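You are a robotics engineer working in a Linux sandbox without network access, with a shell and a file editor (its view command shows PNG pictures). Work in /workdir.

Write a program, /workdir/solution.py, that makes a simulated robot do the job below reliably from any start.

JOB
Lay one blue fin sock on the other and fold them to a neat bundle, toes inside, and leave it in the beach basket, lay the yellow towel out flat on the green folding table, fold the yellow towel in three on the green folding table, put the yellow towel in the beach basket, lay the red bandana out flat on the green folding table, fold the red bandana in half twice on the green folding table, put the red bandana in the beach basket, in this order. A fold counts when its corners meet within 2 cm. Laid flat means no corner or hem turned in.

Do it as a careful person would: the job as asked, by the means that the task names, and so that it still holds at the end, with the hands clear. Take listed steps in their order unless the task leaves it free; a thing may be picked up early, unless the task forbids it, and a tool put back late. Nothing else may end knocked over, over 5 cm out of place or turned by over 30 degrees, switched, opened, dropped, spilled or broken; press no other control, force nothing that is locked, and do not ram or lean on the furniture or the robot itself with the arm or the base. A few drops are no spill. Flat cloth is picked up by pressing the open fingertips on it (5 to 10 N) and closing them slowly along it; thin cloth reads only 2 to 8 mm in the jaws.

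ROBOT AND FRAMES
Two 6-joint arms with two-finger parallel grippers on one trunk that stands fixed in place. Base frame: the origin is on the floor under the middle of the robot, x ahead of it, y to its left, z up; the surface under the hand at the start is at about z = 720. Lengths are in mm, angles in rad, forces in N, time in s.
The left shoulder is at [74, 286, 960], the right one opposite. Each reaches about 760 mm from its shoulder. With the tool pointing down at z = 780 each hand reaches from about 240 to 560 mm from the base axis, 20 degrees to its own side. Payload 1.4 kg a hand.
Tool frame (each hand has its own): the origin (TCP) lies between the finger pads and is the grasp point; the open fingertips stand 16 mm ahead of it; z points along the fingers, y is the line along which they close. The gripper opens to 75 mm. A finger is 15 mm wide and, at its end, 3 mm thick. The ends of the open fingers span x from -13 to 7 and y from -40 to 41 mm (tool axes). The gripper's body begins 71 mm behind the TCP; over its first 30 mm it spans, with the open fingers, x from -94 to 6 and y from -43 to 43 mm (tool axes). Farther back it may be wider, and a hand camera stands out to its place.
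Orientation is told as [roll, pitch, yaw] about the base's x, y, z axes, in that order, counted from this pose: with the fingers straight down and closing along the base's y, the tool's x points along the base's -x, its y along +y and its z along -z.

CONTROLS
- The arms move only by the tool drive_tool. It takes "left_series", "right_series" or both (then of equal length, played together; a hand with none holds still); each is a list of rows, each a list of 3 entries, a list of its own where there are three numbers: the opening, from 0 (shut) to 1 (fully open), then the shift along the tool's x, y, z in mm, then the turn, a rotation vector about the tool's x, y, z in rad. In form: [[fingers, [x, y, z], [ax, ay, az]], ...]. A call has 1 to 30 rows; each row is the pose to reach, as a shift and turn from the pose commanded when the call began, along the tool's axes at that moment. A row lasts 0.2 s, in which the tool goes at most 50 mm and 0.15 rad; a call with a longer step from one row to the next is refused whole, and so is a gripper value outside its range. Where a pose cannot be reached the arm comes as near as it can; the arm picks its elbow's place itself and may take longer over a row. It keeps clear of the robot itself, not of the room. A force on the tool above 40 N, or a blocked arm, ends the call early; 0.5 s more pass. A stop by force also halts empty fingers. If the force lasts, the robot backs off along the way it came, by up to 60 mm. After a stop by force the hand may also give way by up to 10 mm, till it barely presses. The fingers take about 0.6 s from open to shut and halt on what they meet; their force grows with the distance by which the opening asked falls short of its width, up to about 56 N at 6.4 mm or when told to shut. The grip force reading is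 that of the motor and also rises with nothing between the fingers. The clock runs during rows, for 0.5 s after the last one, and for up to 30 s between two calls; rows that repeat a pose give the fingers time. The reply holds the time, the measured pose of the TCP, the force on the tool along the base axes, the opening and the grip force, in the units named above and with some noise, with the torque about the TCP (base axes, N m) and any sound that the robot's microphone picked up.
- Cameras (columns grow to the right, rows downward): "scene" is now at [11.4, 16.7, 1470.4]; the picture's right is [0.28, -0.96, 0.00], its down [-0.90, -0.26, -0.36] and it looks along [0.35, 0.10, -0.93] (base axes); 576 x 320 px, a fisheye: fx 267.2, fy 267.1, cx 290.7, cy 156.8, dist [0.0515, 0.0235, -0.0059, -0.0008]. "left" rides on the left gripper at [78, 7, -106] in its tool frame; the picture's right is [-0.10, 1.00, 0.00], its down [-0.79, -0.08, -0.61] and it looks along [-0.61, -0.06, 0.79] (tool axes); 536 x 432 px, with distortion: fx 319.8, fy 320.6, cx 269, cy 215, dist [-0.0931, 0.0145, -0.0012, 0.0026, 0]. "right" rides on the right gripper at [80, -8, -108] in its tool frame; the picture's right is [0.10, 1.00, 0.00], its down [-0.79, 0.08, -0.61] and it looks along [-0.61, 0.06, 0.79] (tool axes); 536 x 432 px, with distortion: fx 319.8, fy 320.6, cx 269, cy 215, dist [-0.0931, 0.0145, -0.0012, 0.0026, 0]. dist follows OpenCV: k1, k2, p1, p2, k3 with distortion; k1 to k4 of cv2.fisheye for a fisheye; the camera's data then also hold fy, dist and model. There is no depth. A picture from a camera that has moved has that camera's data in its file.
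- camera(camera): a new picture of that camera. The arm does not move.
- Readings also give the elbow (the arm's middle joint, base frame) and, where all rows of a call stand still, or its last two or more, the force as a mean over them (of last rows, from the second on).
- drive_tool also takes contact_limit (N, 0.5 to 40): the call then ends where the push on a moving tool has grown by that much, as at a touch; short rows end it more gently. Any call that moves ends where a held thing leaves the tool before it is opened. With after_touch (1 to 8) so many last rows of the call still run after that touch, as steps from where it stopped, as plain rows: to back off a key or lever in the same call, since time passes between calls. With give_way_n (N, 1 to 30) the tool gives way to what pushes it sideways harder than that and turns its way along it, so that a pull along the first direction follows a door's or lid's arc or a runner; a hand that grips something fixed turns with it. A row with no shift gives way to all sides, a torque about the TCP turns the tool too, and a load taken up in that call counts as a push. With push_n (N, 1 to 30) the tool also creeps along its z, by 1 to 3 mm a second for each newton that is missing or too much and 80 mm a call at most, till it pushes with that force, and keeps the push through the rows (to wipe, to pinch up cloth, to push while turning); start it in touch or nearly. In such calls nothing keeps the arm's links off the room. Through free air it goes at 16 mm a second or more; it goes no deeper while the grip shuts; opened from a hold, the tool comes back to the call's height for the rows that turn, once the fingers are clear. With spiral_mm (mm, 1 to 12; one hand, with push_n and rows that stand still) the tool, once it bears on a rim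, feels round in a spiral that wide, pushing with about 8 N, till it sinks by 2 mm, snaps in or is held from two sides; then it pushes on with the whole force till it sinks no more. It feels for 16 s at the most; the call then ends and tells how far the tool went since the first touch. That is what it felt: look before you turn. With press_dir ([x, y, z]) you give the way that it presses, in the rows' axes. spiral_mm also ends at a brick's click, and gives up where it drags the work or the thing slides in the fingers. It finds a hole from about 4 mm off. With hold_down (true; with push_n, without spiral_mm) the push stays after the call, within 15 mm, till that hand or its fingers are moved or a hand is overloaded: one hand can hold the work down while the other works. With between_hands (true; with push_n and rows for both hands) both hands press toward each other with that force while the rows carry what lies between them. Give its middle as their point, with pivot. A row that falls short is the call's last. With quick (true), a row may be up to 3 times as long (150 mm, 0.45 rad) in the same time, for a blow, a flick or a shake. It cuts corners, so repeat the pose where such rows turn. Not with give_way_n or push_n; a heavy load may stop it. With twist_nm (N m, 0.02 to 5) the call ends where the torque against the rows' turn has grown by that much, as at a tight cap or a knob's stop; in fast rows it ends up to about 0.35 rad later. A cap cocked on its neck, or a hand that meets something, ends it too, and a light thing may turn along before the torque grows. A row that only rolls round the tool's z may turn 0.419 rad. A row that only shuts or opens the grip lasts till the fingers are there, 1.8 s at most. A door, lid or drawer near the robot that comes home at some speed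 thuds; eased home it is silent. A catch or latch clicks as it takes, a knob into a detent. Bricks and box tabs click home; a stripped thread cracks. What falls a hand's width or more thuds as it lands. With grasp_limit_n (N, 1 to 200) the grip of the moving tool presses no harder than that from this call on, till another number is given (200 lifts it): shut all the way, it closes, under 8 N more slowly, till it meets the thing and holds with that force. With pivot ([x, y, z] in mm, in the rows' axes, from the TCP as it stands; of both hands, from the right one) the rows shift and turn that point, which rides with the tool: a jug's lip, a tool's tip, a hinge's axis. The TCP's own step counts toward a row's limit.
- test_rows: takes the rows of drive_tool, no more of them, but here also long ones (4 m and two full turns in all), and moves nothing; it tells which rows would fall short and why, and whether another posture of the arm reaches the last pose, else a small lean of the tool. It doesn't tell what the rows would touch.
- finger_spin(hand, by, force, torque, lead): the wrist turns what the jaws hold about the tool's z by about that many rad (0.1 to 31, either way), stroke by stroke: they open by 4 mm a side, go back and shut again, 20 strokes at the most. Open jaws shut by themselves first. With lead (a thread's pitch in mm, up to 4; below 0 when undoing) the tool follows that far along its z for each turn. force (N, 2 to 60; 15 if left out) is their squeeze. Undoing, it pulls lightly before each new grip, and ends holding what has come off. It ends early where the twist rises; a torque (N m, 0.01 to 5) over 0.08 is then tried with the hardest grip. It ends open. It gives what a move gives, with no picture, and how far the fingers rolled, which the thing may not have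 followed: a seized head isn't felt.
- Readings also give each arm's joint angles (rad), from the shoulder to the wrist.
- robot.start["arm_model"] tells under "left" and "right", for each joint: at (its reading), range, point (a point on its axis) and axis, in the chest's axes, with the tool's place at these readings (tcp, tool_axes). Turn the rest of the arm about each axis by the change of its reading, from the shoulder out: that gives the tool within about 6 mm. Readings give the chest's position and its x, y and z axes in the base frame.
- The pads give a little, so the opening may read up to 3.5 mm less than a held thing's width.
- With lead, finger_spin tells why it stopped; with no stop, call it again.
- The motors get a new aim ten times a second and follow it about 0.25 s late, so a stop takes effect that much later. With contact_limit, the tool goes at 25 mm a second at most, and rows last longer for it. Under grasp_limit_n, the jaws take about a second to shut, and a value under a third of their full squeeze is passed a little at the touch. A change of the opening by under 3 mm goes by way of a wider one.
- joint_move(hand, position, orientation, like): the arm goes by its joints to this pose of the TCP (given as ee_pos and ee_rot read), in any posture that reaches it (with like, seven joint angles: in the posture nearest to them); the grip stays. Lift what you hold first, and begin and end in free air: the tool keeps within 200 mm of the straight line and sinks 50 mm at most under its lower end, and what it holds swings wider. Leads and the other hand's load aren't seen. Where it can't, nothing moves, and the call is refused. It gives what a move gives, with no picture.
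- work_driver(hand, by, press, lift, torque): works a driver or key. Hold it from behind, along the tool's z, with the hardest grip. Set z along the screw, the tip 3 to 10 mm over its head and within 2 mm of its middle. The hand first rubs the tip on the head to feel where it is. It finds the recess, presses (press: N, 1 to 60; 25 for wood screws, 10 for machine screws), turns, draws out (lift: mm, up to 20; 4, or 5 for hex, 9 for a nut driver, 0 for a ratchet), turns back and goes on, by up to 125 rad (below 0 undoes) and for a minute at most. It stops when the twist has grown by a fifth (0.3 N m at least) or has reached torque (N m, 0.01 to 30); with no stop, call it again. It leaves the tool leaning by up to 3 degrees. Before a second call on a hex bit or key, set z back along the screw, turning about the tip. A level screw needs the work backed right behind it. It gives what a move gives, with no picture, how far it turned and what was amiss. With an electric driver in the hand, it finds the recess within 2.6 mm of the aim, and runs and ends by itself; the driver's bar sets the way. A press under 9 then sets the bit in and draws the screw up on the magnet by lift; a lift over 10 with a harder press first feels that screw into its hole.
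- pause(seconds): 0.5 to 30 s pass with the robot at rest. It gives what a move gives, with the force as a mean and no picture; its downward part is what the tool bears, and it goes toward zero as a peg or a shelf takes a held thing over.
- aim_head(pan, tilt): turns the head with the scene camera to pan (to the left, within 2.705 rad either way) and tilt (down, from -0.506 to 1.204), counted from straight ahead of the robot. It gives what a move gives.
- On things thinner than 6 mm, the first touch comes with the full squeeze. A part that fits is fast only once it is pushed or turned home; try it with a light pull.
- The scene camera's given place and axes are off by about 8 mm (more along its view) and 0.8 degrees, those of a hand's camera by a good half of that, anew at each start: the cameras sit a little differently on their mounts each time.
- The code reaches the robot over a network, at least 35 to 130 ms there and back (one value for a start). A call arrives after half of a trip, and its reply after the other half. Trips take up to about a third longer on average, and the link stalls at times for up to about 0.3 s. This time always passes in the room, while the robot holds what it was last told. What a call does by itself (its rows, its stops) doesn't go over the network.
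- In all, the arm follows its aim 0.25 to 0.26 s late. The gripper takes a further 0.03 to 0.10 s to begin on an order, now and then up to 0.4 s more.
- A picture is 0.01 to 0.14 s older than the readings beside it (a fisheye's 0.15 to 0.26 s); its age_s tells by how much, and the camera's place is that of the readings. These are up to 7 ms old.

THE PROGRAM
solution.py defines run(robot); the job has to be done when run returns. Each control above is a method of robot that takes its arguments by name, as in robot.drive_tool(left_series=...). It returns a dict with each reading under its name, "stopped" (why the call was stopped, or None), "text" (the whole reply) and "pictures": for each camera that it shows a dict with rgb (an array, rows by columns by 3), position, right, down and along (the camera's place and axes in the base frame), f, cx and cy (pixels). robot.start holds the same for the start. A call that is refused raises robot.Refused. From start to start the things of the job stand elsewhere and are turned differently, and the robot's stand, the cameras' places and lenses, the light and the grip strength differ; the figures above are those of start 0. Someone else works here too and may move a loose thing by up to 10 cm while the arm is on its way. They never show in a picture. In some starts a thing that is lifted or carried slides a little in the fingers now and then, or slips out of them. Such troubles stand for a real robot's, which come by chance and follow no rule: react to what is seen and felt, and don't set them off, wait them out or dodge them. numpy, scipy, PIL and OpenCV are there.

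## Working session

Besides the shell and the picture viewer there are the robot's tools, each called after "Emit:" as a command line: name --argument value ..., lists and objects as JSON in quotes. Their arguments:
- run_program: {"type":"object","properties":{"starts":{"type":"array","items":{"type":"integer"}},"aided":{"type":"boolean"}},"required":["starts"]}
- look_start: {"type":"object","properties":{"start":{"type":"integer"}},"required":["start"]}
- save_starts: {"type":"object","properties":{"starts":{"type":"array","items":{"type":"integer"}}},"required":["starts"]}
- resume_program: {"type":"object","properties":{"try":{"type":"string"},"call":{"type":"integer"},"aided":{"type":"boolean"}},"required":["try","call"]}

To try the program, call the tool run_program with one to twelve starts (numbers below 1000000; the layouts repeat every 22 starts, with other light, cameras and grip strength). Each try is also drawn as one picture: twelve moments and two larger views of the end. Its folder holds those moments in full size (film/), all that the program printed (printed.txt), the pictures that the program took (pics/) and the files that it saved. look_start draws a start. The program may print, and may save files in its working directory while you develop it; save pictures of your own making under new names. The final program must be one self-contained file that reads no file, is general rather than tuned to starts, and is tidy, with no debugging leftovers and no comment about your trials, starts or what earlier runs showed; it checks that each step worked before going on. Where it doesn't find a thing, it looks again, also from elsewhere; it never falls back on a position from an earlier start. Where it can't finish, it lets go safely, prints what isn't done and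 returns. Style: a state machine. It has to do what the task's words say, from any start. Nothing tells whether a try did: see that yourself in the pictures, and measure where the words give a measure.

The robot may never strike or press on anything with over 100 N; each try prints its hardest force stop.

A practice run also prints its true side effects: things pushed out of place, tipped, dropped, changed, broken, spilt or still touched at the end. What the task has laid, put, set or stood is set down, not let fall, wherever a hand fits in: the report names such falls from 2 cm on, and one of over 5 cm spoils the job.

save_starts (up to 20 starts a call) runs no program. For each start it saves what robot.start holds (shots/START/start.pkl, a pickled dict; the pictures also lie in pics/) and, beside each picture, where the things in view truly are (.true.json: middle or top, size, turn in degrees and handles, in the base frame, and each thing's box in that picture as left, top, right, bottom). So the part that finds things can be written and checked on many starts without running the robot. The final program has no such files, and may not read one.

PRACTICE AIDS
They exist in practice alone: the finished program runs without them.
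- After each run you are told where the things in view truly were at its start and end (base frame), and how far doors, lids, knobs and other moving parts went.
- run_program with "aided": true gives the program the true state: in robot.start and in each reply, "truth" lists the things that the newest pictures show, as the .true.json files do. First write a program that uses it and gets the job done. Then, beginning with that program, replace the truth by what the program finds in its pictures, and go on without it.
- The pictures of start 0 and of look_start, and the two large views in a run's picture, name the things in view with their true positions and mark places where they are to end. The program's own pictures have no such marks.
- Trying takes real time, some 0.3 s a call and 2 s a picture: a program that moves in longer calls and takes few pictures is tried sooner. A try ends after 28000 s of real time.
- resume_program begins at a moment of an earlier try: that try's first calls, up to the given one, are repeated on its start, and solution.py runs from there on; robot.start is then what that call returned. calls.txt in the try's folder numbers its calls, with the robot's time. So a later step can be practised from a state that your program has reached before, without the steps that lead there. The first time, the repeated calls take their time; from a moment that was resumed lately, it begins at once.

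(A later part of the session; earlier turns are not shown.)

```bash
cd /workdir; cat src/g_cloth.py src/i_spread.py
```

```text
# ---------------------------------------------------------------- towel and bandana: seeing

class Crease:
    """One fold of a cloth.

    It runs turned by so much from the fold before, and is made toward this heading, the cloth's middle lying at x.
    So many layers go over, by this share of the cloth's length, which then has this size along and across.
    """

    def __init__(self, turn, toward, x, layers, share, size):
        self.turn, self.toward, self.x, self.layers, self.share, self.size = turn, toward, x, layers, share, size


class Fabric:
    """A kind of cloth: its colour, thickness and size, how deep a pinch must go at a corner, and its folds."""

    def __init__(self, name, colour, thickness, sides, bite, creases=()):
        self.name, self.colour, self.thickness, self.sides, self.bite = name, colour, thickness, sides, bite
        self.creases = creases


SOCKS = Fabric("sock", "blue", 5.0, (85.0, 390.0), 40.0)
TOWEL = Fabric("towel", "yellow", 5.0, (295.0, 497.0), 38.0,
               (Crease(0.0, 0.0, 505.0, 1, 2 / 3, (337.0, 299.0)), Crease(math.pi, math.pi, 420.0, 1, 1.0, (172.0, 305.0))))
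BANDANA = Fabric("bandana", "red", 2.0, (416.0, 416.0), 33.0,
                 (Crease(0.0, 0.0, 470.0, 1, 1.0, (210.0, 418.0)), Crease(math.pi / 2, math.pi, 430.0, 2, 1.0, (210.0, 214.0))))


class Quad:
    """A flat or folded cloth as a four-sided shape, told along that one of its axes which lies nearest to a hint.

    Its corners run counter-clockwise from the back right one, and are fitted to the straight sides that meet there.
    """

    def __init__(self, patch, hint, bite=0.0):
        box = Rect.around(patch.outline)
        self.patch, self.way = patch, max([*box.axes, *-box.axes], key=lambda axis: axis @ hint)
        points = np.roll(box.corners(), -np.argmin(box.corners() @ (self.way + perp(self.way))), 0)
        self.corners = [HemCorner(points[i], unit([points[i - 1] - points[i], points[i - 3] - points[i]]), bite) for i in range(4)]
        for corner in self.corners:
            point = corner.sighted([patch])
            corner.point = (corner.point if point is None else point) + 4 * corner.inward
        self.points = np.array([corner.point for corner in self.corners])
        self.sides = dist(self.points, np.roll(self.points, -1, 0))

    def excess(self, size):
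        """By how much each side is longer than in a rectangle of this size, along and across."""
        return self.sides - np.tile(size, 2)

    def nicks(self):
        """How far the cloth stays back from each corner."""
        return np.array([((self.patch.outline - corner.point) @ corner.inward).min() for corner in self.corners])

    def dent(self):
        """How far the sides sink in between the corners."""
        ring = self.patch.outline[self.patch.real & (dist(self.patch.outline[:, None], self.points).min(1) > 45)]
        inward = perp(unit(np.roll(self.points, -1, 0) - self.points))
        return ((ring[:, None] - self.points) * inward).sum(-1).min(1).max(initial=0.0)


class Hold:
    """A place on a cloth's outline to pick it up by, and how much it is worth: most at a corner of its own."""

    def __init__(self, index, spot, worth):
        self.index, self.spot, self.point, self.worth = index, spot, spot.point, worth


class Sheet:
    """A cloth as it lies: which parts of its outline are its own hems and corners rather than folds."""

    def __init__(self, patch, fabric):
        self.patch, self.fabric = patch, fabric
        image = patch.chart.image
        self.pale = image.min(-1) / (image.max(-1) + 0.05)
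        hems = self.beside_border() if fabric is BANDANA else self.square_to_stripes()
        self.hems = ndimage.uniform_filter1d(hems, 7, mode="wrap")
        self.tree = cKDTree(patch.outline)
        self.corners = [(corner, self.freedom(corner)) for corner in patch.corners()]

    def inside(self, layer, depths):
        """A layer's values at these depths inside each point of the outline."""
        patch = self.patch
        normals = unit(ndimage.gaussian_filter1d(patch.normals, 3, axis=0, mode="wrap"))
        cells = patch.chart.cells(patch.outline[:, None] - normals[:, None] * np.asarray(depths)[:, None])
        return ndimage.map_coordinates(layer, [cells[..., 1], cells[..., 0]], order=1)

    def beside_border(self):
        pale = self.inside(self.pale, np.arange(5.0, 33.0))
        ridge = (pale[:, 7:-7] - np.maximum(pale[:, :-14], pale[:, 14:])).max(1)
        return np.clip((ndimage.uniform_filter1d(ridge, 7, mode="wrap") - 0.05) / 0.1, 0, 1)

    def square_to_stripes(self):
        patch, step = self.patch, self.patch.chart.step
        rows, cols = np.gradient(cv2.GaussianBlur(self.pale, (0, 0), 2 / step), step)
        slope = (cols + 1j * rows) * shrunk(patch.mask, 9 / step)
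        grain = slope**4 / (abs(slope)**2 + 1e-9)
        real, imag, power = (self.inside(cv2.GaussianBlur(np.float32(layer), (0, 0), 22 / step), [25.0])[:, 0]
                             for layer in (grain.real, grain.imag, abs(grain)))
        normals = unit(ndimage.gaussian_filter1d(patch.normals, 4, axis=0, mode="wrap")) @ [1, 1j]
        agreement = ((real + 1j * imag) / normals**4).real / (power + 1e-5)
        return np.clip((agreement - 0.35) / 0.4, 0, 1)

    def freedom(self, corner):
        """How sure it is that this is one of the cloth's own corners, lying free."""
        index = self.tree.query(corner.point)[1]
        legs = [self.hems[(index + way * np.arange(10, 26)) % len(self.hems)].mean() for way in (1, -1)]
        return float(corner.squareness()**0.4 * (0.1 + 0.9 * min(legs))**0.7 * (0.2 + 0.8 * max(legs)))

    def holds(self):
        patch, bite = self.patch, self.fabric.bite
        found = [Hold(self.tree.query(corner.point)[1], Spot(corner.point, corner.inward, bite, pointed=True), 0.2 + freedom)
                 for corner, freedom in self.corners]
        bend = (np.roll(patch.normals, 8, 0) * np.roll(patch.normals, -8, 0)).sum(1)
        for i in range(0, len(patch.outline), 8):
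            if patch.real[i] and bend[i] > 0.75 and all(dist(c.point, patch.outline[i]) > 30 for c, _ in self.corners):
                inward = -patch.normals.take(range(i - 5, i + 6), 0, mode="wrap").mean(0)
                found.append(Hold(i, Spot(patch.outline[i], inward, bite - 3), 0.1 + 0.35 * self.hems[i]))
        return found

    def hem_between(self, first, second):
        """How sure it is that one and the same hem runs between two places of the outline."""
        ring, count = self.patch.outline, len(self.hems)
        if (second - first) % count > count / 2:
            first, second = second, first
        run = np.arange(first, first + (second - first) % count + 1) % count
        detour = len(run) * Patch.SPACING / dist(ring[first], ring[second])
        return self.hems[run[8:-8]].mean()**2 * np.clip((1.16 - detour) / 0.1, 0, 1)

    def openness(self):
        return self.patch.area / math.prod(self.fabric.sides)

    def promise(self, a, b):
        """How open the cloth is likely to hang from these two holds."""
        span, short, long = dist(a.point, b.point), *self.fabric.sides
        if span < 170:
            return 0.0
        hem = self.hem_between(a.index, b.index)
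        reach = np.clip((span / short - 0.35) / 0.5, 0, 1) * min(span / long, 1.0)**(0.7 * (1 - hem))
        return a.worth * b.worth * reach * (0.5 if span > 1.06 * long else 0.7 + 2.5 * hem)

    def quad(self):
        """The cloth's shape, told along its longer axis and away from the robot."""
        box = Rect.around(self.patch.outline)
        axis = box.axes[int(box.size[1] > box.size[0] + 80)]
        return Quad(self.patch, axis * math.copysign(1.0, axis[0]), self.fabric.bite)

    def flaw(self):
        """By how many mm the cloth fails to lie as a full rectangle with no corner or hem turned in."""
        quad = self.quad()
        note("FLAT", quad.excess(self.fabric.sides[::-1]).round(), quad.nicks().round(), quad.dent(), [round(f, 1) for c, f in self.corners], true_state(self.fabric.colour, quad.points))  # dbg
        return max(-quad.excess(self.fabric.sides[::-1]).min() - 14, quad.nicks().max() - 11, quad.dent() - 8)
# ---------------------------------------------------------------- handling cloth

HANG_HEIGHT = 620.0
OVERTURN = 1.06
# How much deeper each try of a pinch goes, and how far the hand rolls onto its outer finger for it.
PINCH_TRIES = ((0.0, 0.04), (8.0, 0.09), (18.0, 0.0))
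LAYER_TRIES = ((0.0, 0.11), (0.0, 0.17), (6.0, 0.08), (10.0, 0.14), (10.0, 0.22))


def trailing(length, run):
    """(way gone, height) of a hand that lays a hanging cloth so that its end trails behind and does not tuck under."""
    lead = min(150.0, 0.35 * run)
    return [(0.0, length + 20), (0.3 * lead, length - 15), (lead, length - 0.5 * lead),
            ((lead + run) / 2, 0.42 * (length - 0.5 * lead)), (run - 25, 22.0), (run, 6.0)]


def rumpling(cells, flow, first, second):
    """How much two hands at these places push and shear, rather than pull, a cloth whose cells are to go these ways."""
    offsets = cells - np.array([first, second])[:, None]
    ahead, aside = (offsets * flow).sum(-1), (offsets * perp(flow)).sum(-1)
    load = abs(aside.mean(1)).max() / (dist(first, second) + 1)
    return (0.5 + load) * (np.clip(ahead, 0, None)**2 + 0.4 * aside**2).min(0).mean()


class Handler:
    """Finds, takes and carries one kind of cloth."""

    def __init__(self, bench, fabric):
        self.bench, self.rig, self.fabric = bench, bench.rig, fabric
        self.chart = None

    def find(self):
        """The patches of this cloth on the table, largest first, from a view that shows them whole if any does."""
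        bench, views = self.bench, []
        for wide, pan in ((False, 0.0), (True, 0.0), (True, 0.5), (True, -0.5)):
            bench.park(wide=wide)
            chart = bench.overview(pan)
            patches = chart.patches(self.fabric.colour, 3000, bench.on_table(chart))
            views.append((min((patch.real.mean() for patch in patches), default=-1.0), patches))
            if views[-1][0] > 0.97:
                break
        patches = max(views, key=lambda view: view[0])[1]
        if not patches:
            raise Setback(f"the {self.fabric.name} is not in view")
        self.chart = patches[0].chart
        return patches

    def closer(self, hand, spot):
        """The spot as the hand's own camera sees it."""
        chart = self.bench.close_look(hand, spot.point)
        point = spot.sighted(chart.patches(self.fabric.colour, 600))
        if point is None:
            raise Setback(f"the {self.fabric.name} is not where it was seen")
        note("closer", hand, spot.point, point - spot.point, level=2)  # dbg
        show("close", chart, [], [point], self.fabric.colour)  # dbg
        return spot.shifted(point - spot.point)

    def left_behind(self, hand, spot):
        """Whether a layer of cloth still lies at the spot that this hand has lifted."""
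        chart = self.bench.close_look(hand, spot.point, radius=40.0)
        offsets = chart.grid - spot.point
        tip = (abs(offsets @ spot.inward - 12) < 8) & (abs(offsets @ perp(spot.inward)) < 8) & chart.seen
        note("  behind", hand, tip.sum(), (chart.mask(self.fabric.colour) & tip).sum())  # dbg
        return (chart.mask(self.fabric.colour) & tip).sum() > 0.35 * max(tip.sum(), 60)

    def take(self, grips, steady=0.0, layered=False, dip=0.0, pad=0.0):
        """Pinches the spots and lifts them a little; tells how far inside each spot the cloth is held.

        With steady, the inner finger keeps still, so that the rest of the cloth stays in place.
        With layered, the pinch is repeated until it has the lowest layer too.
        The pad is how much thicker than one layer all that lies under the fingers is.
        """
        bench, rig = self.bench, self.rig
        bench.travel({hand: altered(grip.pose, height=HOVER + pad, gap=70) for hand, grip in grips.items()})
        spots, bites = {hand: grip.spot for hand, grip in grips.items()}, {}
        for deeper, roll in LAYER_TRIES if layered else PINCH_TRIES:
            spots = {hand: self.closer(hand, spot) for hand, spot in spots.items()}
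            poses = {hand: spot.pose(grips[hand].pose, deeper, dip + roll) for hand, spot in spots.items()}
            halves = {hand: pose[GAP] / 2 * spots[hand].closing(pose) for hand, pose in poses.items()}
            bites.update({hand: (spot.depth + deeper) * spot.inward for hand, spot in spots.items()})
            bench.pinch(poses, self.fabric.thickness + pad, {hand: steady * half for hand, half in halves.items()})
            w0 = {h: rig.arms[h].width for h in spots}  # dbg
            lifted = {hand: altered(pose, pose[:2] + (steady + 0.3 * layered) * halves[hand], 45 if layered else 14 + pad, gap=0)
                      for hand, pose in poses.items()}
            try:
                rig.move(lifted, speed=110)
            except Setback:
                rig.move(lifted, speed=110)
            note("PINCH", self.fabric.name, deeper, roll, [(poses[h][:2].round(), round(wrap(heading(perp(grips[h].spot.inward)) - poses[h][YAW], math.pi), 2), round(poses[h][TILT], 2), w0[h], rig.arms[h].width, nearest(self.fabric.colour, rig.arms[h].tip())) for h in spots])  # dbg
            partial = [hand for hand in spots if layered and rig.arms[hand].holds() and self.left_behind(hand, spots[hand])]
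            if partial:
                shots(rig, partial)  # dbg
                rig.move({hand: altered(lifted[hand], poses[hand][:2] + halves[hand], 9 + self.fabric.thickness)
                          for hand in partial}, speed=110)
                bench.smooth_out({hand: -spots[hand].inward for hand in partial})
            spots = {hand: spot for hand, spot in spots.items() if not rig.arms[hand].holds()}
            if not spots:
                return bites
            rig.move({hand: altered(poses[hand], height=HOVER + pad, gap=70) for hand in spots})
        raise Setback(f"the pinch missed the {self.fabric.name}")

    def check_held(self, hands):
        if not all(self.rig.arms[hand].holds() for hand in hands):
            raise Setback(f"the {self.fabric.name} slipped out of the fingers")

    def hanging_length(self, hands):
        """How far the cloth reaches down from the hands."""
        x, y, z = np.mean([self.rig.arms[hand].tip() for hand in hands], axis=0)
        view = self.rig.look_from_head()
        ys, zs = np.meshgrid(y + np.arange(-260, 260, 4.0), np.arange(z, TABLE_Z, -4.0))
        where = view.pixels(np.stack([np.full_like(ys, x), ys, zs], -1)).astype(np.float32)
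        cloth = shrunk(coloured(cv2.remap(view.image, where, None, cv2.INTER_LINEAR), self.fabric.colour), 1)
        parts = pieces(grown(cloth, 4), 300)
        if not parts:
            raise Setback(f"the {self.fabric.name} does not hang from the hands")
        return z - zs[parts[0] & cloth].min() + 4


class SheetHandler(Handler):
< truncated lines 271-316 >
            return []
        return [(self.aloft() + [0, SIDE[hand] * dist(left.point, right.point) / 2],
                 swing + wrap(-heading(spot.inward) - swing, math.pi)) for hand, spot in zip(HANDS, (left, right))]

    def aloft(self):
        return np.array([450.0, self.bench.middle])

    def abreast(self, grips, x, height, span):
        """The wishes of two hands that hold the cloth up square to the robot."""
        return {hand: (np.array([x, self.bench.middle + SIDE[hand] * span / 2]), height,
                       grip.pose[YAW] + grip.turn,
                       np.array([max(0.0, height - 40) / 430, -SIDE[hand] * np.clip((340 - span) / 300, 0, 0.5)]))
                for hand, grip in grips.items()}

    def plan_hoist(self, grips):
        left, right = (grips[hand].pose[:2] for hand in HANDS)
        centre, span, swing = (left + right) / 2, dist(left, right), wrap(math.pi / 2 - heading(left - right))
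        steps = [{hand: (centre + share * (self.aloft() - centre) + turned(grip.pose[:2] - centre, share * swing) * (1 - 20 / span),
                         height, grip.pose[YAW] + share * grip.turn, (1 - share) * lean_of(grip.pose))
                  for hand, grip in grips.items()}
                 for share, height in ((0.0, HOVER), (0.12, 150), (0.3, 270), (0.55, 370), (0.8, 460), (1.0, 530))]
        steps[-1] = self.abreast(grips, self.aloft()[0], 530, span - 20)
        hoist = clear_path(steps, {hand: grip.pose for hand, grip in grips.items()})
        clear_path([self.abreast(grips, x, height, span - 20) for x, height in ((670, 450), (460, 220), (self.bench.near + 40, 8))],
                   {hand: hoist[hand][-1] for hand in HANDS})
        return hoist

    def tauten(self, grips):
        """Draws the hands apart till the cloth holds them back, and tells how far apart they then are."""
        rig = self.rig
        span = dist(*(rig.pose(hand)[:2] for hand in HANDS))
        for asked in np.arange(span + 20, 1.15 * math.hypot(*self.fabric.sides), 18):
            self.both([self.abreast(grips, self.aloft()[0], 530, asked)])
            self.check_held(HANDS)
            span = dist(*(arm.tip() for arm in rig.arms.values()))
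            if asked - span > 13:
                break
        return span

    def swing_out(self, grips, span, length):
        """Swings the hanging cloth away from the robot and draws it back, so that its hem lands trailing."""
        end, high = np.clip(640 - length, self.bench.near + 62, 310), min(length + 40, 540)
        self.both([self.abreast(grips, 440, max(0.75 * high, self.rig.pose("left")[Z] - TABLE_Z - 20), span - 12),
                   self.abreast(grips, 360, high, span - 12)], speed=330, turn_rate=1.0, quick=True)
        marks = [(440, high), (570, high), (670, high), (620, high - 25)]
        marks += list(zip((535, 460, 390), np.linspace(high - 25, max(0.2 * length, length - 270), 4)[1:]))
        self.rig.sweep(clear_path([self.abreast(grips, *mark, span - 12) for mark in marks],
                                  {hand: self.rig.pose(hand) for hand in HANDS}))
        self.both([self.abreast(grips, end + 45, 25, span - 3), self.abreast(grips, end, 8.0, span - 3)], speed=160)
        self.check_held(HANDS)

    def spread(self, grips, hoist, worths):
        """Hangs the cloth taut between both hands and lays it out, again if its far corners do not land free."""
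        rig, bench = self.rig, self.bench
        self.take(grips)
        rig.move(hoist, turn_rate=0.7)
        span = self.tauten(grips)
        length, tries = self.hanging_length(HANDS), 1
        note("taut", span, [(rig.arms[h].width, nearest(self.fabric.colour, rig.arms[h].tip())) for h in HANDS], "length", length, lowest(self.fabric.colour, rig), "flip", [int(turned(g.spot.inward, g.turn)[0] < 0) for g in grips.values()])  # dbg
        for held, hanging in (self.fabric.sides, self.fabric.sides[::-1]):
            if 0.8 * held < span < 1.04 * held and length > 0.8 * hanging:
                length, tries = min(length, hanging - 10), 3
        for attempt in range(tries):
            self.swing_out(grips, span, length)
            if attempt + 1 < tries:
                chart = bench.overview()
                sheets = [Sheet(patch, self.fabric) for patch in chart.patches(self.fabric.colour, 3000, bench.on_table(chart))]
                note("  lay", [round(f, 2) for c, f in sheets[0].corners]); show("held", chart, [], [], self.fabric.colour)  # dbg
                if sum(freedom > 0.5 for sheet in sheets for _, freedom in sheet.corners) >= 2:
                    break
        self.remember([(rig.pose(hand)[:2], worths[grip.spot]) for hand, grip in grips.items()],
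                      span > 0.92 * math.hypot(*self.fabric.sides))
        across = {hand: perp(direction(rig.pose(hand)[YAW])) for hand in HANDS}
        bench.smooth_out({hand: way * np.sign(way @ [-1, SIDE[hand]]) for hand, way in across.items()}, sweep=30)

    def rated_holds(self, sheet):
        """The sheet's holds, their worth amended by what the last handling showed."""
        holds = [hold for hold in sheet.holds() if self.bench.basket.inside(hold.point) < -45]
        points = [hold for hold in holds if hold.spot.pointed]
        for place, worth in self.known:
            hold = min(points, key=lambda hold: dist(hold.point, place), default=None)
            if hold and dist(hold.point, place) < 90:
                hold.worth = max(hold.worth, 0.6 * worth)
        for hold in holds:
            hold.worth *= 0.4**sum(dist(hold.point, place) < 45 for place in self.shunned)
        return holds

    def ranked_pairs(self, sheet, holds):
        pairs = []
        for pair in itertools.combinations(holds, 2):
            again = sum(any(dist(hold.point, place) < 65 for place in self.released) for hold in pair)
            novelty = (0.1, 1.0, 0.1) if self.diagonal else (1.0, 1.0, 0.4)
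            pairs.append((sheet.promise(*pair) * self.chance.uniform(0.85, 1.15) * novelty[again], pair))
        least = 0.04 if self.released else 0.5
        return sorted((pair for pair in pairs if pair[0] > least), key=lambda pair: -pair[0])[:40]

    def plan_spread(self, first, second):
        for grips in itertools.islice(two_hand_grips(first, second, self.laying_finish), 3):
            try:
                return grips, self.plan_hoist(grips)
            except Setback:
                continue
        return None

    def improve(self, sheet):
        """Picks the cloth up by its most promising holds and lays it out anew, or first turns them to the hands."""
        holds = self.rated_holds(sheet)
        pairs = self.ranked_pairs(sheet, holds)
        options = [(promise, pair, False) for promise, pair in pairs]
        if self.slides < 3 and sheet.openness() > 0.4:
            options += [(0.55 * promise, pair, True) for promise, pair in pairs[:4]]
        for promise, pair, slid in sorted(options, key=lambda option: -option[0]):
            spots = [hold.spot for hold in pair]
            if slid and self.present(sheet.patch, spots):
                return
            plan = None if slid else self.plan_spread(*spots)
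            if plan:
                note("pair", promise, pairs[0][0], [round(float(h.worth), 2) for h in pair], [np.r_[g.pose[:2].round(), g.pose[3:5], g.turn] for g in plan[0].values()])  # dbg
                self.shunned += [hold.point for hold in pair]
                self.spread(*plan, {hold.spot: hold.worth for hold in pair})
                return
        for hold in sorted(holds, key=lambda hold: -hold.worth):
            grip = one_hand_grip(hold.spot)
            if grip:
                note("single", hold.worth, grip.hand, grip.pose[[0, 1, 3, 4]])  # dbg
                self.shunned.append(hold.point)
                self.trail(grip, hold.worth)
                return
        raise Setback(f"the {self.fabric.name} lies out of reach")

    def lay_out(self):
        sheet = self.look()
        if sheet.openness() > 0.8 and sheet.flaw() < 0:
            self.way, self.slides = sheet.quad().way, 0
            return DONE
        self.improve(sheet)
        return AGAIN

    def make_room(self):
        """Moves the heap of this cloth a step further out of the working space and off the way to the basket."""
        bench, heap = self.bench, self.find()[0]
        centre, entry = np.array([480.0, bench.middle]), bench.by_basket(100, -170)

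        def clearance(points):
            return np.minimum(dist(points, centre) - 275, off_line(points, centre + [50, 0], entry) - 165)

        if (clearance(heap.cells()) < -10).mean() < 0.06 + 0.2 * bool(self.shunned):
            self.shunned = []
            return DONE
        places = self.chart.grid[::8, ::8].reshape(-1, 2)
        places = places[places[:, 0] > bench.near + 55]
        bare = self.chart.at(self.chart.depth(~(shrunk(self.chart.mask("yellow"), 2) & bench.on_table(self.chart))), places)
        free = np.minimum.reduce([bare, bench.table.inside(places), -bench.basket.inside(places)])
        places = places[free > 90]
        room = np.minimum(clearance(places), 130) + 0.2 * free[free > 90] - 0.03 * dist(places, heap.centre)
        reached = {hand: abs(dist(places, ARM_BASE[hand]) - 410) < 180 for hand in HANDS}
        aim = places[np.argmax(np.where(reached["left"] | reached["right"], room, -math.inf))]
        inner = self.chart.grid[self.chart.depth(heap.mask) > 20][::23]
        for hand in sorted(HANDS, key=lambda hand: dist(places[reached[hand]], aim).min(initial=math.inf)):
            grips = (one_hand_grip(Bulk(point, (1, 0), math.pi), [hand]) for point in inner[np.argsort(dist(inner, heap.centre))])
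            grip = next((grip for grip in grips if grip), None)
            if grip:
                own, room = places[reached[hand]], room[reached[hand]]
                end = own[dist(own, aim).argmin()]
                self.shift_heap(grip, own[np.argmax(room - 3 * abs(dist(own, end) - 90))], end)
                self.shunned = [end]
                return AGAIN
        raise Setback(f"the {self.fabric.name} lies out of reach")

    def shift_heap(self, grip, start, end):
        """Lifts the cloth and lowers it into a heap that reaches from start to end."""
        hand = grip.hand
        note("shift", hand, grip.pose[:2], start, end)  # dbg
        self.take({hand: grip}, pad=8.0)
        held = self.rig.pose(hand)
        marks = [(held[:2], 120), (0.7 * held[:2] + 0.3 * start, 400), (start, 480), (start, 260), (end, 110), (end, 35)]
        self.rig.move({hand: [poise(hand, place, height, outward(hand, place) + held[YAW] - outward(hand, held))
                              for place, height in marks]})
        self.bench.release([hand], gap=45)

    # -- sliding

    def present(self, patch, spots):
        """Slides the cloth toward where both hands can take these two spots, if there is such a place."""
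        first, second = (spot.point for spot in spots)
        abreast = wrap(math.pi / 2 - heading(first - second), math.pi)
        for turn in (abreast, abreast - math.copysign(math.pi, abreast)):
            ring, between = (turned(points - patch.centre, turn) for points in (patch.outline, (first + second) / 2))
            nearest_x = np.clip(600 - np.ptp(ring[:, 0]), self.bench.near + 50, 290)
            goal = np.array([nearest_x - ring[:, 0].min(), self.bench.middle - between[1]])
            if ((abs(turn) > 0.2 or dist(goal, patch.centre) > 25)
                    and self.plan_spread(*(spot.carried(patch.centre, goal, turn) for spot in spots))):
                self.slides += 1
                self.slide(patch, goal, np.clip(turn, -1.6, 1.6))
                return True
        return False

    def course(self, patch, goal, turn):
        """The places and turns of the cloth's centre on its way to the goal, giving the basket a berth."""
        marks, aside = [(patch.centre, 0.0)], unit(self.bench.by_basket(0, 1) - self.bench.basket.centre)
        for done in np.linspace(0, 1, 9)[1:]:
            place = patch.centre + done * (goal - patch.centre)
            overlap = self.bench.basket.inside(place + turned(patch.outline - patch.centre, done * turn)).max()
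            marks.append((place - max(0.0, overlap + 15) * aside, done * turn))
        return marks

    def plan_slide(self, patch, course):
        """Paths for two hands that press on the cloth where they least rumple it, and take it along; None if there are none."""
        chart, (goal, turn) = patch.chart, course[-1]
        cells, inner = (chart.grid[mask] - patch.centre for mask in (patch.mask, chart.depth(patch.mask) > 40))
        if not len(inner):
            return None
        rays = [direction(angle) for angle in np.arange(0, 2 * math.pi, math.pi / 8)]
        arms = np.unique([share * inner[np.argmax(inner @ ray - narrow * abs(inner @ perp(ray)))] // 8 * 8 + 4
                          for ray in rays for share, narrow in ((1.0, 0.0), (1.0, 3.0), (0.7, 3.0))], axis=0)
        options = []
        for hand in HANDS:
            paths = [(arm, [poise(hand, place + turned(arm, angle), self.fabric.thickness / 2, angle - turn / 2)
                            for place, angle in course]) for arm in arms]
            options.append([(arm, path, np.array([pose_balls(hand, pose) for pose in path])) for arm, path in paths
                            if all(pose is not None and dist(lean_of(pose), 0) < 0.75 for pose in path)])
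        flow = unit(turned(goal - patch.centre, -turn / 2) + turn * perp(cells[::37]))
        for left, right in sorted(itertools.product(*options), key=lambda pair: rumpling(cells[::37], flow, pair[0][0], pair[1][0])):
            if balls_gap(left[2], right[2]).min() > ARMS_APART:
                return {hand: [altered(pose, gap=55) for pose in option[1]] for hand, option in zip(HANDS, (left, right))}
        return None

    def slide(self, patch, goal, turn):
        """Slides the lying cloth under the fingertips so that its centre comes to the goal, or as near as they get it."""
        for shift, twist in ((1.0, 1.0), (1.0, 0.6), (1.0, 0.3), (0.5, 0.3), (1.0, 0.0)):
            course = self.course(patch, patch.centre + shift * (goal - patch.centre), OVERTURN * twist * turn)
            paths = self.plan_slide(patch, course)
            if paths:
                break
        else:
            raise Setback(f"the {self.fabric.name} cannot be slid from where it lies")
        note("slide", patch.centre, goal, turn, shift, twist, [np.r_[p[0][:2], p[-1][:2]].round() for p in paths.values()])  # dbg
        self.bench.slide(paths, self.fabric.thickness)

        def moved(place):
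            return course[-1][0] + turned(place - patch.centre, twist * turn)

        self.released, self.shunned = list(map(moved, self.released)), list(map(moved, self.shunned))
        self.known = [(moved(place), worth) for place, worth in self.known]
        self.way = turned(self.way, twist * turn)
```

```bash
cd /workdir; cat src/k_fold.py src/l_job.py dev/exp22.py
```

```text
# ---------------------------------------------------------------- folding towel and bandana

# The way of a hand through a fold: share of the stroke, of the arc's height, of the hand's turn and of its extra tilt.
FLIP = ((0.04, 0.17, 0.0, 0.3), (0.14, 0.57, 0.05, 0.8), (0.3, 1.0, 0.3, 1.0), (0.45, 1.0, 0.55, 1.0),
        (0.6, 1.0, 0.8, 1.0), (0.8, 0.62, 1.0, 0.7), (0.93, 0.2, 1.0, 0.3), (1.0, 0.0, 1.0, 0.0))
FLIP_TILT = 0.5
# The way of a hand that draws a folded cloth up to the basket and into it:
# ahead of its middle, aside from it, height, and turn.
DRAW_UP = ((130, -400, 25, 0.0), (90, -290, 25, 0.0), (82, -225, 100, 0.0))
DRAW_IN = ((82, -140, 100, 0.0), (72, -50, 80, 0.17), (37, 20, 60, 0.44), (-33, 60, 42, 0.7))


class Fold:
    """A cloth's two back corners that are to be turned over, by a share of the way to the two front ones."""

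    def __init__(self, quad, share, level):
        self.level, self.targets = level, {}
        for held, other in (quad.corners[:2], quad.corners[:1:-1]):
            along, back = sorted(other.sides, key=lambda side: abs(side @ quad.way))
            target = held.point + share * (other.point - held.point)
            ring = quad.patch.outline - target
            beside = ring[(abs(ring @ back) < 20) & (abs(ring @ along) < 35)]
            if share < 1 and len(beside):
                target = target + (np.median(beside @ along) + 3) * along
            self.targets[held] = target, along, -back

    def path(self, grips, starts, bites):
        """The path on which the hands, holding so far inside their corners, turn them over onto the targets."""
        steps = [{} for _ in FLIP]
        for hand, grip in grips.items():
            start, (point, along, way) = starts[hand], self.targets[grip.spot]
            across, back = sorted(grip.spot.sides, key=lambda side: side @ way)
            end = point + (bites[hand] @ across) * along - (bites[hand] @ back - 4) * way
            turn = wrap(heading(way) + heading(back) - heading(grip.spot.inward) - heading(grip.spot.closing(start)))
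            arc = min(103.0, 0.45 * dist(end, start[:2]))
            for wishes, (gone, up, swung, nod) in zip(steps, FLIP):
                yaw = start[YAW] + swung * turn
                wishes[hand] = (start[:2] + gone * (end - start[:2]) + 8 * math.sin(math.pi * swung) * along,
                                max(self.level + 7 + up * arc, (1 - 2 * gone) * (start[Z] - TABLE_Z)), yaw,
                                (start[TILT] + 0.4 * nod) * direction(yaw))
        return clear_path(steps, starts), steps

    def plan(self):
        """The least strained grips, each hand leaning toward the other, and their strain; no grips if none will do."""
        pairs, best = [], (math.inf, None)
        for spots in itertools.permutations(self.targets):
            pairs += itertools.product(*([Grip(hand, spot, pose, cost - 0.5 * abs(pose[TILT]) + abs(pose[TILT] - FLIP_TILT))
                                          for cost, pose in spot.options(hand, (FLIP_TILT,))
                                          if direction(pose[YAW]) @ self.targets[spot][1] > 0]
                                         for hand, spot in zip(HANDS, spots)))
        for pair in sorted(pairs, key=lambda pair: pair[0].cost + pair[1].cost)[:5]:
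            grips = dict(zip(HANDS, pair))
            try:
                path, steps = self.path(grips, {hand: grip.pose for hand, grip in grips.items()},
                                        {hand: grip.spot.depth * grip.spot.inward for hand, grip in grips.items()})
            except Setback:
                continue
            strain = max(max(abs(pose[YAW] - wishes[hand][2]), 0.6 * dist(lean_of(pose), wishes[hand][3]))
                         for hand in HANDS for pose, wishes in zip(path[hand], steps))
            if strain < best[0] - 0.1 and balls_gap(pair[0].balls, pair[1].balls).min() > ARMS_APART:
                best = strain, grips
        return best


class Folder(SheetHandler):
    """Folds the towel or the bandana and puts it away."""

    def __init__(self, bench, fabric, berth):
        """The berth tells where the held corner ends up in the basket, in the same terms as DRAW_IN."""
        super().__init__(bench, fabric)
        self.berth = berth

    def flip(self, fold, grips):
        rig = self.rig
        bites = self.take(grips, 1.0, fold.level > self.fabric.thickness)
        rig.move(fold.path(grips, {hand: rig.pose(hand) for hand in HANDS}, bites)[0], 130, 0.8)
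        note("arrived", [(rig.arms[h].width, (rig.arms[h].tip() - rig.pose(h)[:3]).round(), rig.pose(h)[3:6]) for h in HANDS], level=2)  # dbg
        self.check_held(HANDS)
        shots(rig)  # dbg
        self.bench.smooth_out({hand: unit(fold.targets[grip.spot][2] - fold.targets[grip.spot][1]) for hand, grip in grips.items()})
        shots(rig)  # dbg

    def size_before(self, index):
        """The cloth's size along and across the way of this fold, before it is made."""
        if index == 0:
            return self.fabric.sides[::-1]
        size = self.fabric.creases[index - 1].size
        return size if self.fabric.creases[index].turn == math.pi else size[::-1]

    def fold(self, index):
        """Slides the cloth to where the hands can make this fold, makes it, or finds it made."""
        crease, patch, bench = self.fabric.creases[index], self.look().patch, self.bench
        way = turned(self.way, -SIDE[bench.basket_hand] * crease.turn)
        quad = Quad(patch, way, self.fabric.bite + 10 * (crease.layers - 1))
        note("QUAD", index, patch.centre.round(), heading(quad.way), quad.sides.round(), quad.nicks().round(), quad.dent(), true_local(self.fabric.colour, quad.points[1], quad.way))  # dbg
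        if (abs(quad.excess(crease.size)) < np.tile(V["tol"], 2)).all():
            self.way = quad.way
            return DONE
        if abs(quad.excess(self.size_before(index))).max() > 28:
            self.remember([], diagonal=False)
            return UNDONE
        fold = Fold(quad, crease.share, crease.layers * self.fabric.thickness + crease.layers - 1)
        turn = wrap(crease.toward - heading(quad.way))
        goal = np.array([crease.x, bench.midway(quad.sides[1] / 2 + 33)])
        strain, grips = fold.plan() if abs(turn) < 0.3 else (math.inf, None)
        if strain < (1.0 if abs(turn) < 0.1 and dist(goal, patch.centre) < 25 else 0.6):
            note("fold", index, strain)  # dbg
            self.flip(fold, grips)
        else:
            self.slide(patch, goal + 10 * unit(goal - patch.centre), turn)
        return AGAIN

    def leading_corner(self, patch):
        """The corner of the last crease on the basket's side, and the way from the cloth's middle to it."""
        quad = Quad(patch, self.way, 45.0)
        corner = quad.corners[0 if self.bench.basket_hand == "left" else 3]
        return corner, heading(corner.point - patch.centre)

    def draw_in(self, corner, bearing, pad=0.0):
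        """Pinches the corner that points toward this bearing, and draws the cloth over the rim to its berth."""
        bench, rig, hand = self.bench, self.rig, self.bench.basket_hand
        square = SIDE[hand] * math.pi / 2 + bench.basket.angle - bearing
        end_bearing = outward(hand, bench.by_basket(*self.berth[:2])) - square - SIDE[hand] * self.berth[3]
        grips = [Grip(hand, corner, pose, cost + max(0.0, abs(pose[YAW] - end_bearing) - 1.5)) for cost, pose in corner.options(hand)]
        if not grips:
            raise Setback(f"the {self.fabric.name} lies out of reach")
        self.take({hand: min(grips, key=lambda grip: grip.cost)}, 0.5, dip=0.04, pad=pad)
        held = rig.pose(hand)

        def poses(marks):
            return [bench.over_rim(hand, poise(hand, bench.by_basket(*mark[:2]), max(mark[2], self.berth[2] * (mark[1] > 0)),
                                               held[YAW] + square + SIDE[hand] * mark[3])) for mark in marks]

        aside = (held[:2] - bench.basket.centre) @ bench.basket.axes[1] * SIDE[hand]
        approach, entry = ([mark for mark in marks if mark[1] > aside + 25] for marks in (DRAW_UP, DRAW_IN))
        rig.move({hand: [altered(held, height=25 if approach else 70)] + poses(approach)}, speed=100)
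        self.check_held([hand])
        bench.track_basket()
        path = poses(entry + [self.berth])
        note("stow", square, [p[[0, 1, 2, 3]].round(1) for p in path[-2:]], dist(lean_of(path[-1]), 0))  # dbg
        rig.move({hand: path}, speed=100)
        self.check_held([hand])
        across = perp(direction(path[-1][YAW]))
        bench.smooth_out({hand: across * np.sign(across @ (path[-1][:2] - bench.basket.centre))}, sweep=10)

    def stow(self):
        """Turns the folded cloth so that its leading corner points at the basket, or else draws it in."""
        bench, patch = self.bench, self.look().patch
        corner, bearing = self.leading_corner(patch)
        entry = bench.by_basket(*DRAW_IN[0][:2])
        goal = np.array([np.clip(entry[0], 440, 520), bench.middle])
        if abs(wrap(heading(entry - patch.centre) - bearing)) > 0.2 or patch.centre[0] < goal[0] - 80:
            turn = wrap(heading(entry - goal) - bearing)
            if not self.slides and self.plan_slide(patch, self.course(patch, goal, 0.6 * OVERTURN * turn)):
                self.slides += 1
                self.slide(patch, goal, turn)
                return AGAIN
        self.draw_in(corner, bearing)
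        return DONE

    def check_stowed(self):
        """Sees whether the cloth lies within the rim, and draws it further in if not."""
        bench = self.bench
        patches = bench.look_into_basket(self.fabric.colour)
        share = (bench.basket.inside(patches[0].cells()) > -15).mean() if patches else 0.0
        if patches: show("in" + self.fabric.name, patches[0].chart, [bench.basket.corners(), patches[0].outline], [], self.fabric.colour); note("IN", share, patches[0].area, Quad(patches[0], direction(0)).sides.round(), true_local(self.fabric.colour, bench.basket.centre, bench.basket.axes[0]))  # dbg
        if share > 0.9:
            return DONE
        if share < 0.05:
            return UNDONE
        berth = bench.by_basket(*self.berth[:2])
        corners = [corner for corner in Quad(patches[0], self.way, 45.0).corners if bench.basket.inside(corner.point) > 35]
        if not corners:
            raise Setback(f"the {self.fabric.name} hangs over the basket's rim")
        corner = min(corners, key=lambda corner: dist(corner.point, berth))
        self.draw_in(corner, heading(corner.point - patches[0].centre), pad=self.berth[2] - 8)
        return AGAIN
# ---------------------------------------------------------------- the job

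class State:
    """A step of the job: what looks and acts, how often it may, and which step to go back to if its start is spoilt."""

    def __init__(self, name, act, turns, back=None):
        self.name, self.act, self.turns, self.back = name, act, turns, back or name


def sheet_states(sheet):
    name = sheet.fabric.name
    lay_out, stow = f"lay the {name} out flat", f"put the {name} in the basket"
    return [State(lay_out, sheet.lay_out, 40),
            State(f"fold the {name} once", lambda: sheet.fold(0), 16, lay_out),
            State(f"fold the {name} again", lambda: sheet.fold(1), 16, lay_out),
            State(stow, sheet.stow, 6),
            State(f"check the {name} in the basket", sheet.check_stowed, 5, stow)]


def job_states(bench):
    socks = SockHandler(bench)
    towel = Folder(bench, TOWEL, berth=(-135, 72, 18, 0.75))
    bandana = Folder(bench, BANDANA, berth=(-85, 72, 36, 0.75))
    return [State("find the table and the basket", bench.set_up, 3),
            State("lay one sock on the other", socks.stack, 10),
            State("fold the toes in", lambda: socks.fold(0), 6),
            State("fold the cuffs over", lambda: socks.fold(1), 6),
            State("put the socks in the basket", socks.stow, 4),
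            State("check the socks in the basket", socks.check_stowed, 4, "put the socks in the basket"),
            State("make room for the towel", bandana.make_room, 6),
            *sheet_states(towel), *sheet_states(bandana)]


def attempt(action):
    """Tells what an action tells, or None after a setback."""
    try:
        return action()
    except Setback as setback:
        print(f"Setback: {setback}")
        note("SETBACK", setback)  # dbg
        return None


def work_through(bench, states):
    """Runs the state machine, and returns the states that it did not get through."""
    names, index = [state.name for state in states], 0
    while index < len(states) and states[index].turns:
        state = states[index]
        state.turns -= 1
        outcome = attempt(state.act)
        if outcome != AGAIN: note("STATE", state.name, {0: "DONE", 2: "UNDONE", None: "setback"}[outcome])  # dbg
        if outcome is None:
            attempt(bench.let_go)
        elif outcome == DONE:
            index += 1
        elif outcome == UNDONE:
            index = names.index(state.back)
    return names[index:]


def run(robot):
    bench = Bench(Rig(robot))
    left = work_through(bench, job_states(bench))
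    attempt(bench.park)
    print("Not done: " + "; ".join(left) if left else "The job is done.")
PLAN=eval(open('/workdir/dev/plan.txt').read())
def experiment(robot):
    V.update(tol=(30,40),carry='across',pad=19,real=2400,do='STB'); V.update(PLAN.get('all',{})); V.update(PLAN.get(START,{})); open('variant.txt','w').write(str(PLAN.get(START,'')))
    b=setup(robot); S=job_states(b); st=[]
    if 'S' in V['do']: st+=S[1:6]
    else:
        for i in range(4):
            try: P=Handler(b,SOCKS).find()
            except Setback: break
            for p in P:
                c=p.chart.grid[p.chart.depth(p.mask)>25]; c=c[c[:,0]<590]; toss(b,c[dist(c,p.centre).argmin()],SockHandler(b).berth())
            if len(P)==2: break
    if 'T' in V['do']: st+=S[6:12]
    if 'B' in V['do']:
        if 'T' not in V['do']:
            def away():
                p=Handler(b,TOWEL).find()[0]; h=OTHER[b.basket_hand]; s=Folder(b,TOWEL,None)
                if abs(p.outline[:,1]-b.middle).min()<285: e=np.array([300,SIDE[h]*min(450,(SIDE[h]*b.table.corners()[:,1]).max()-70)]); s.shift_heap(one_hand_grip(Bulk(p.centre,(1,0),3),[h]),e+[90,0],e)
                return DONE
            st+=[State('away',away,2)]
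        st+=S[12:]
    note('LEFT',work_through(b,st)); b.park()
```

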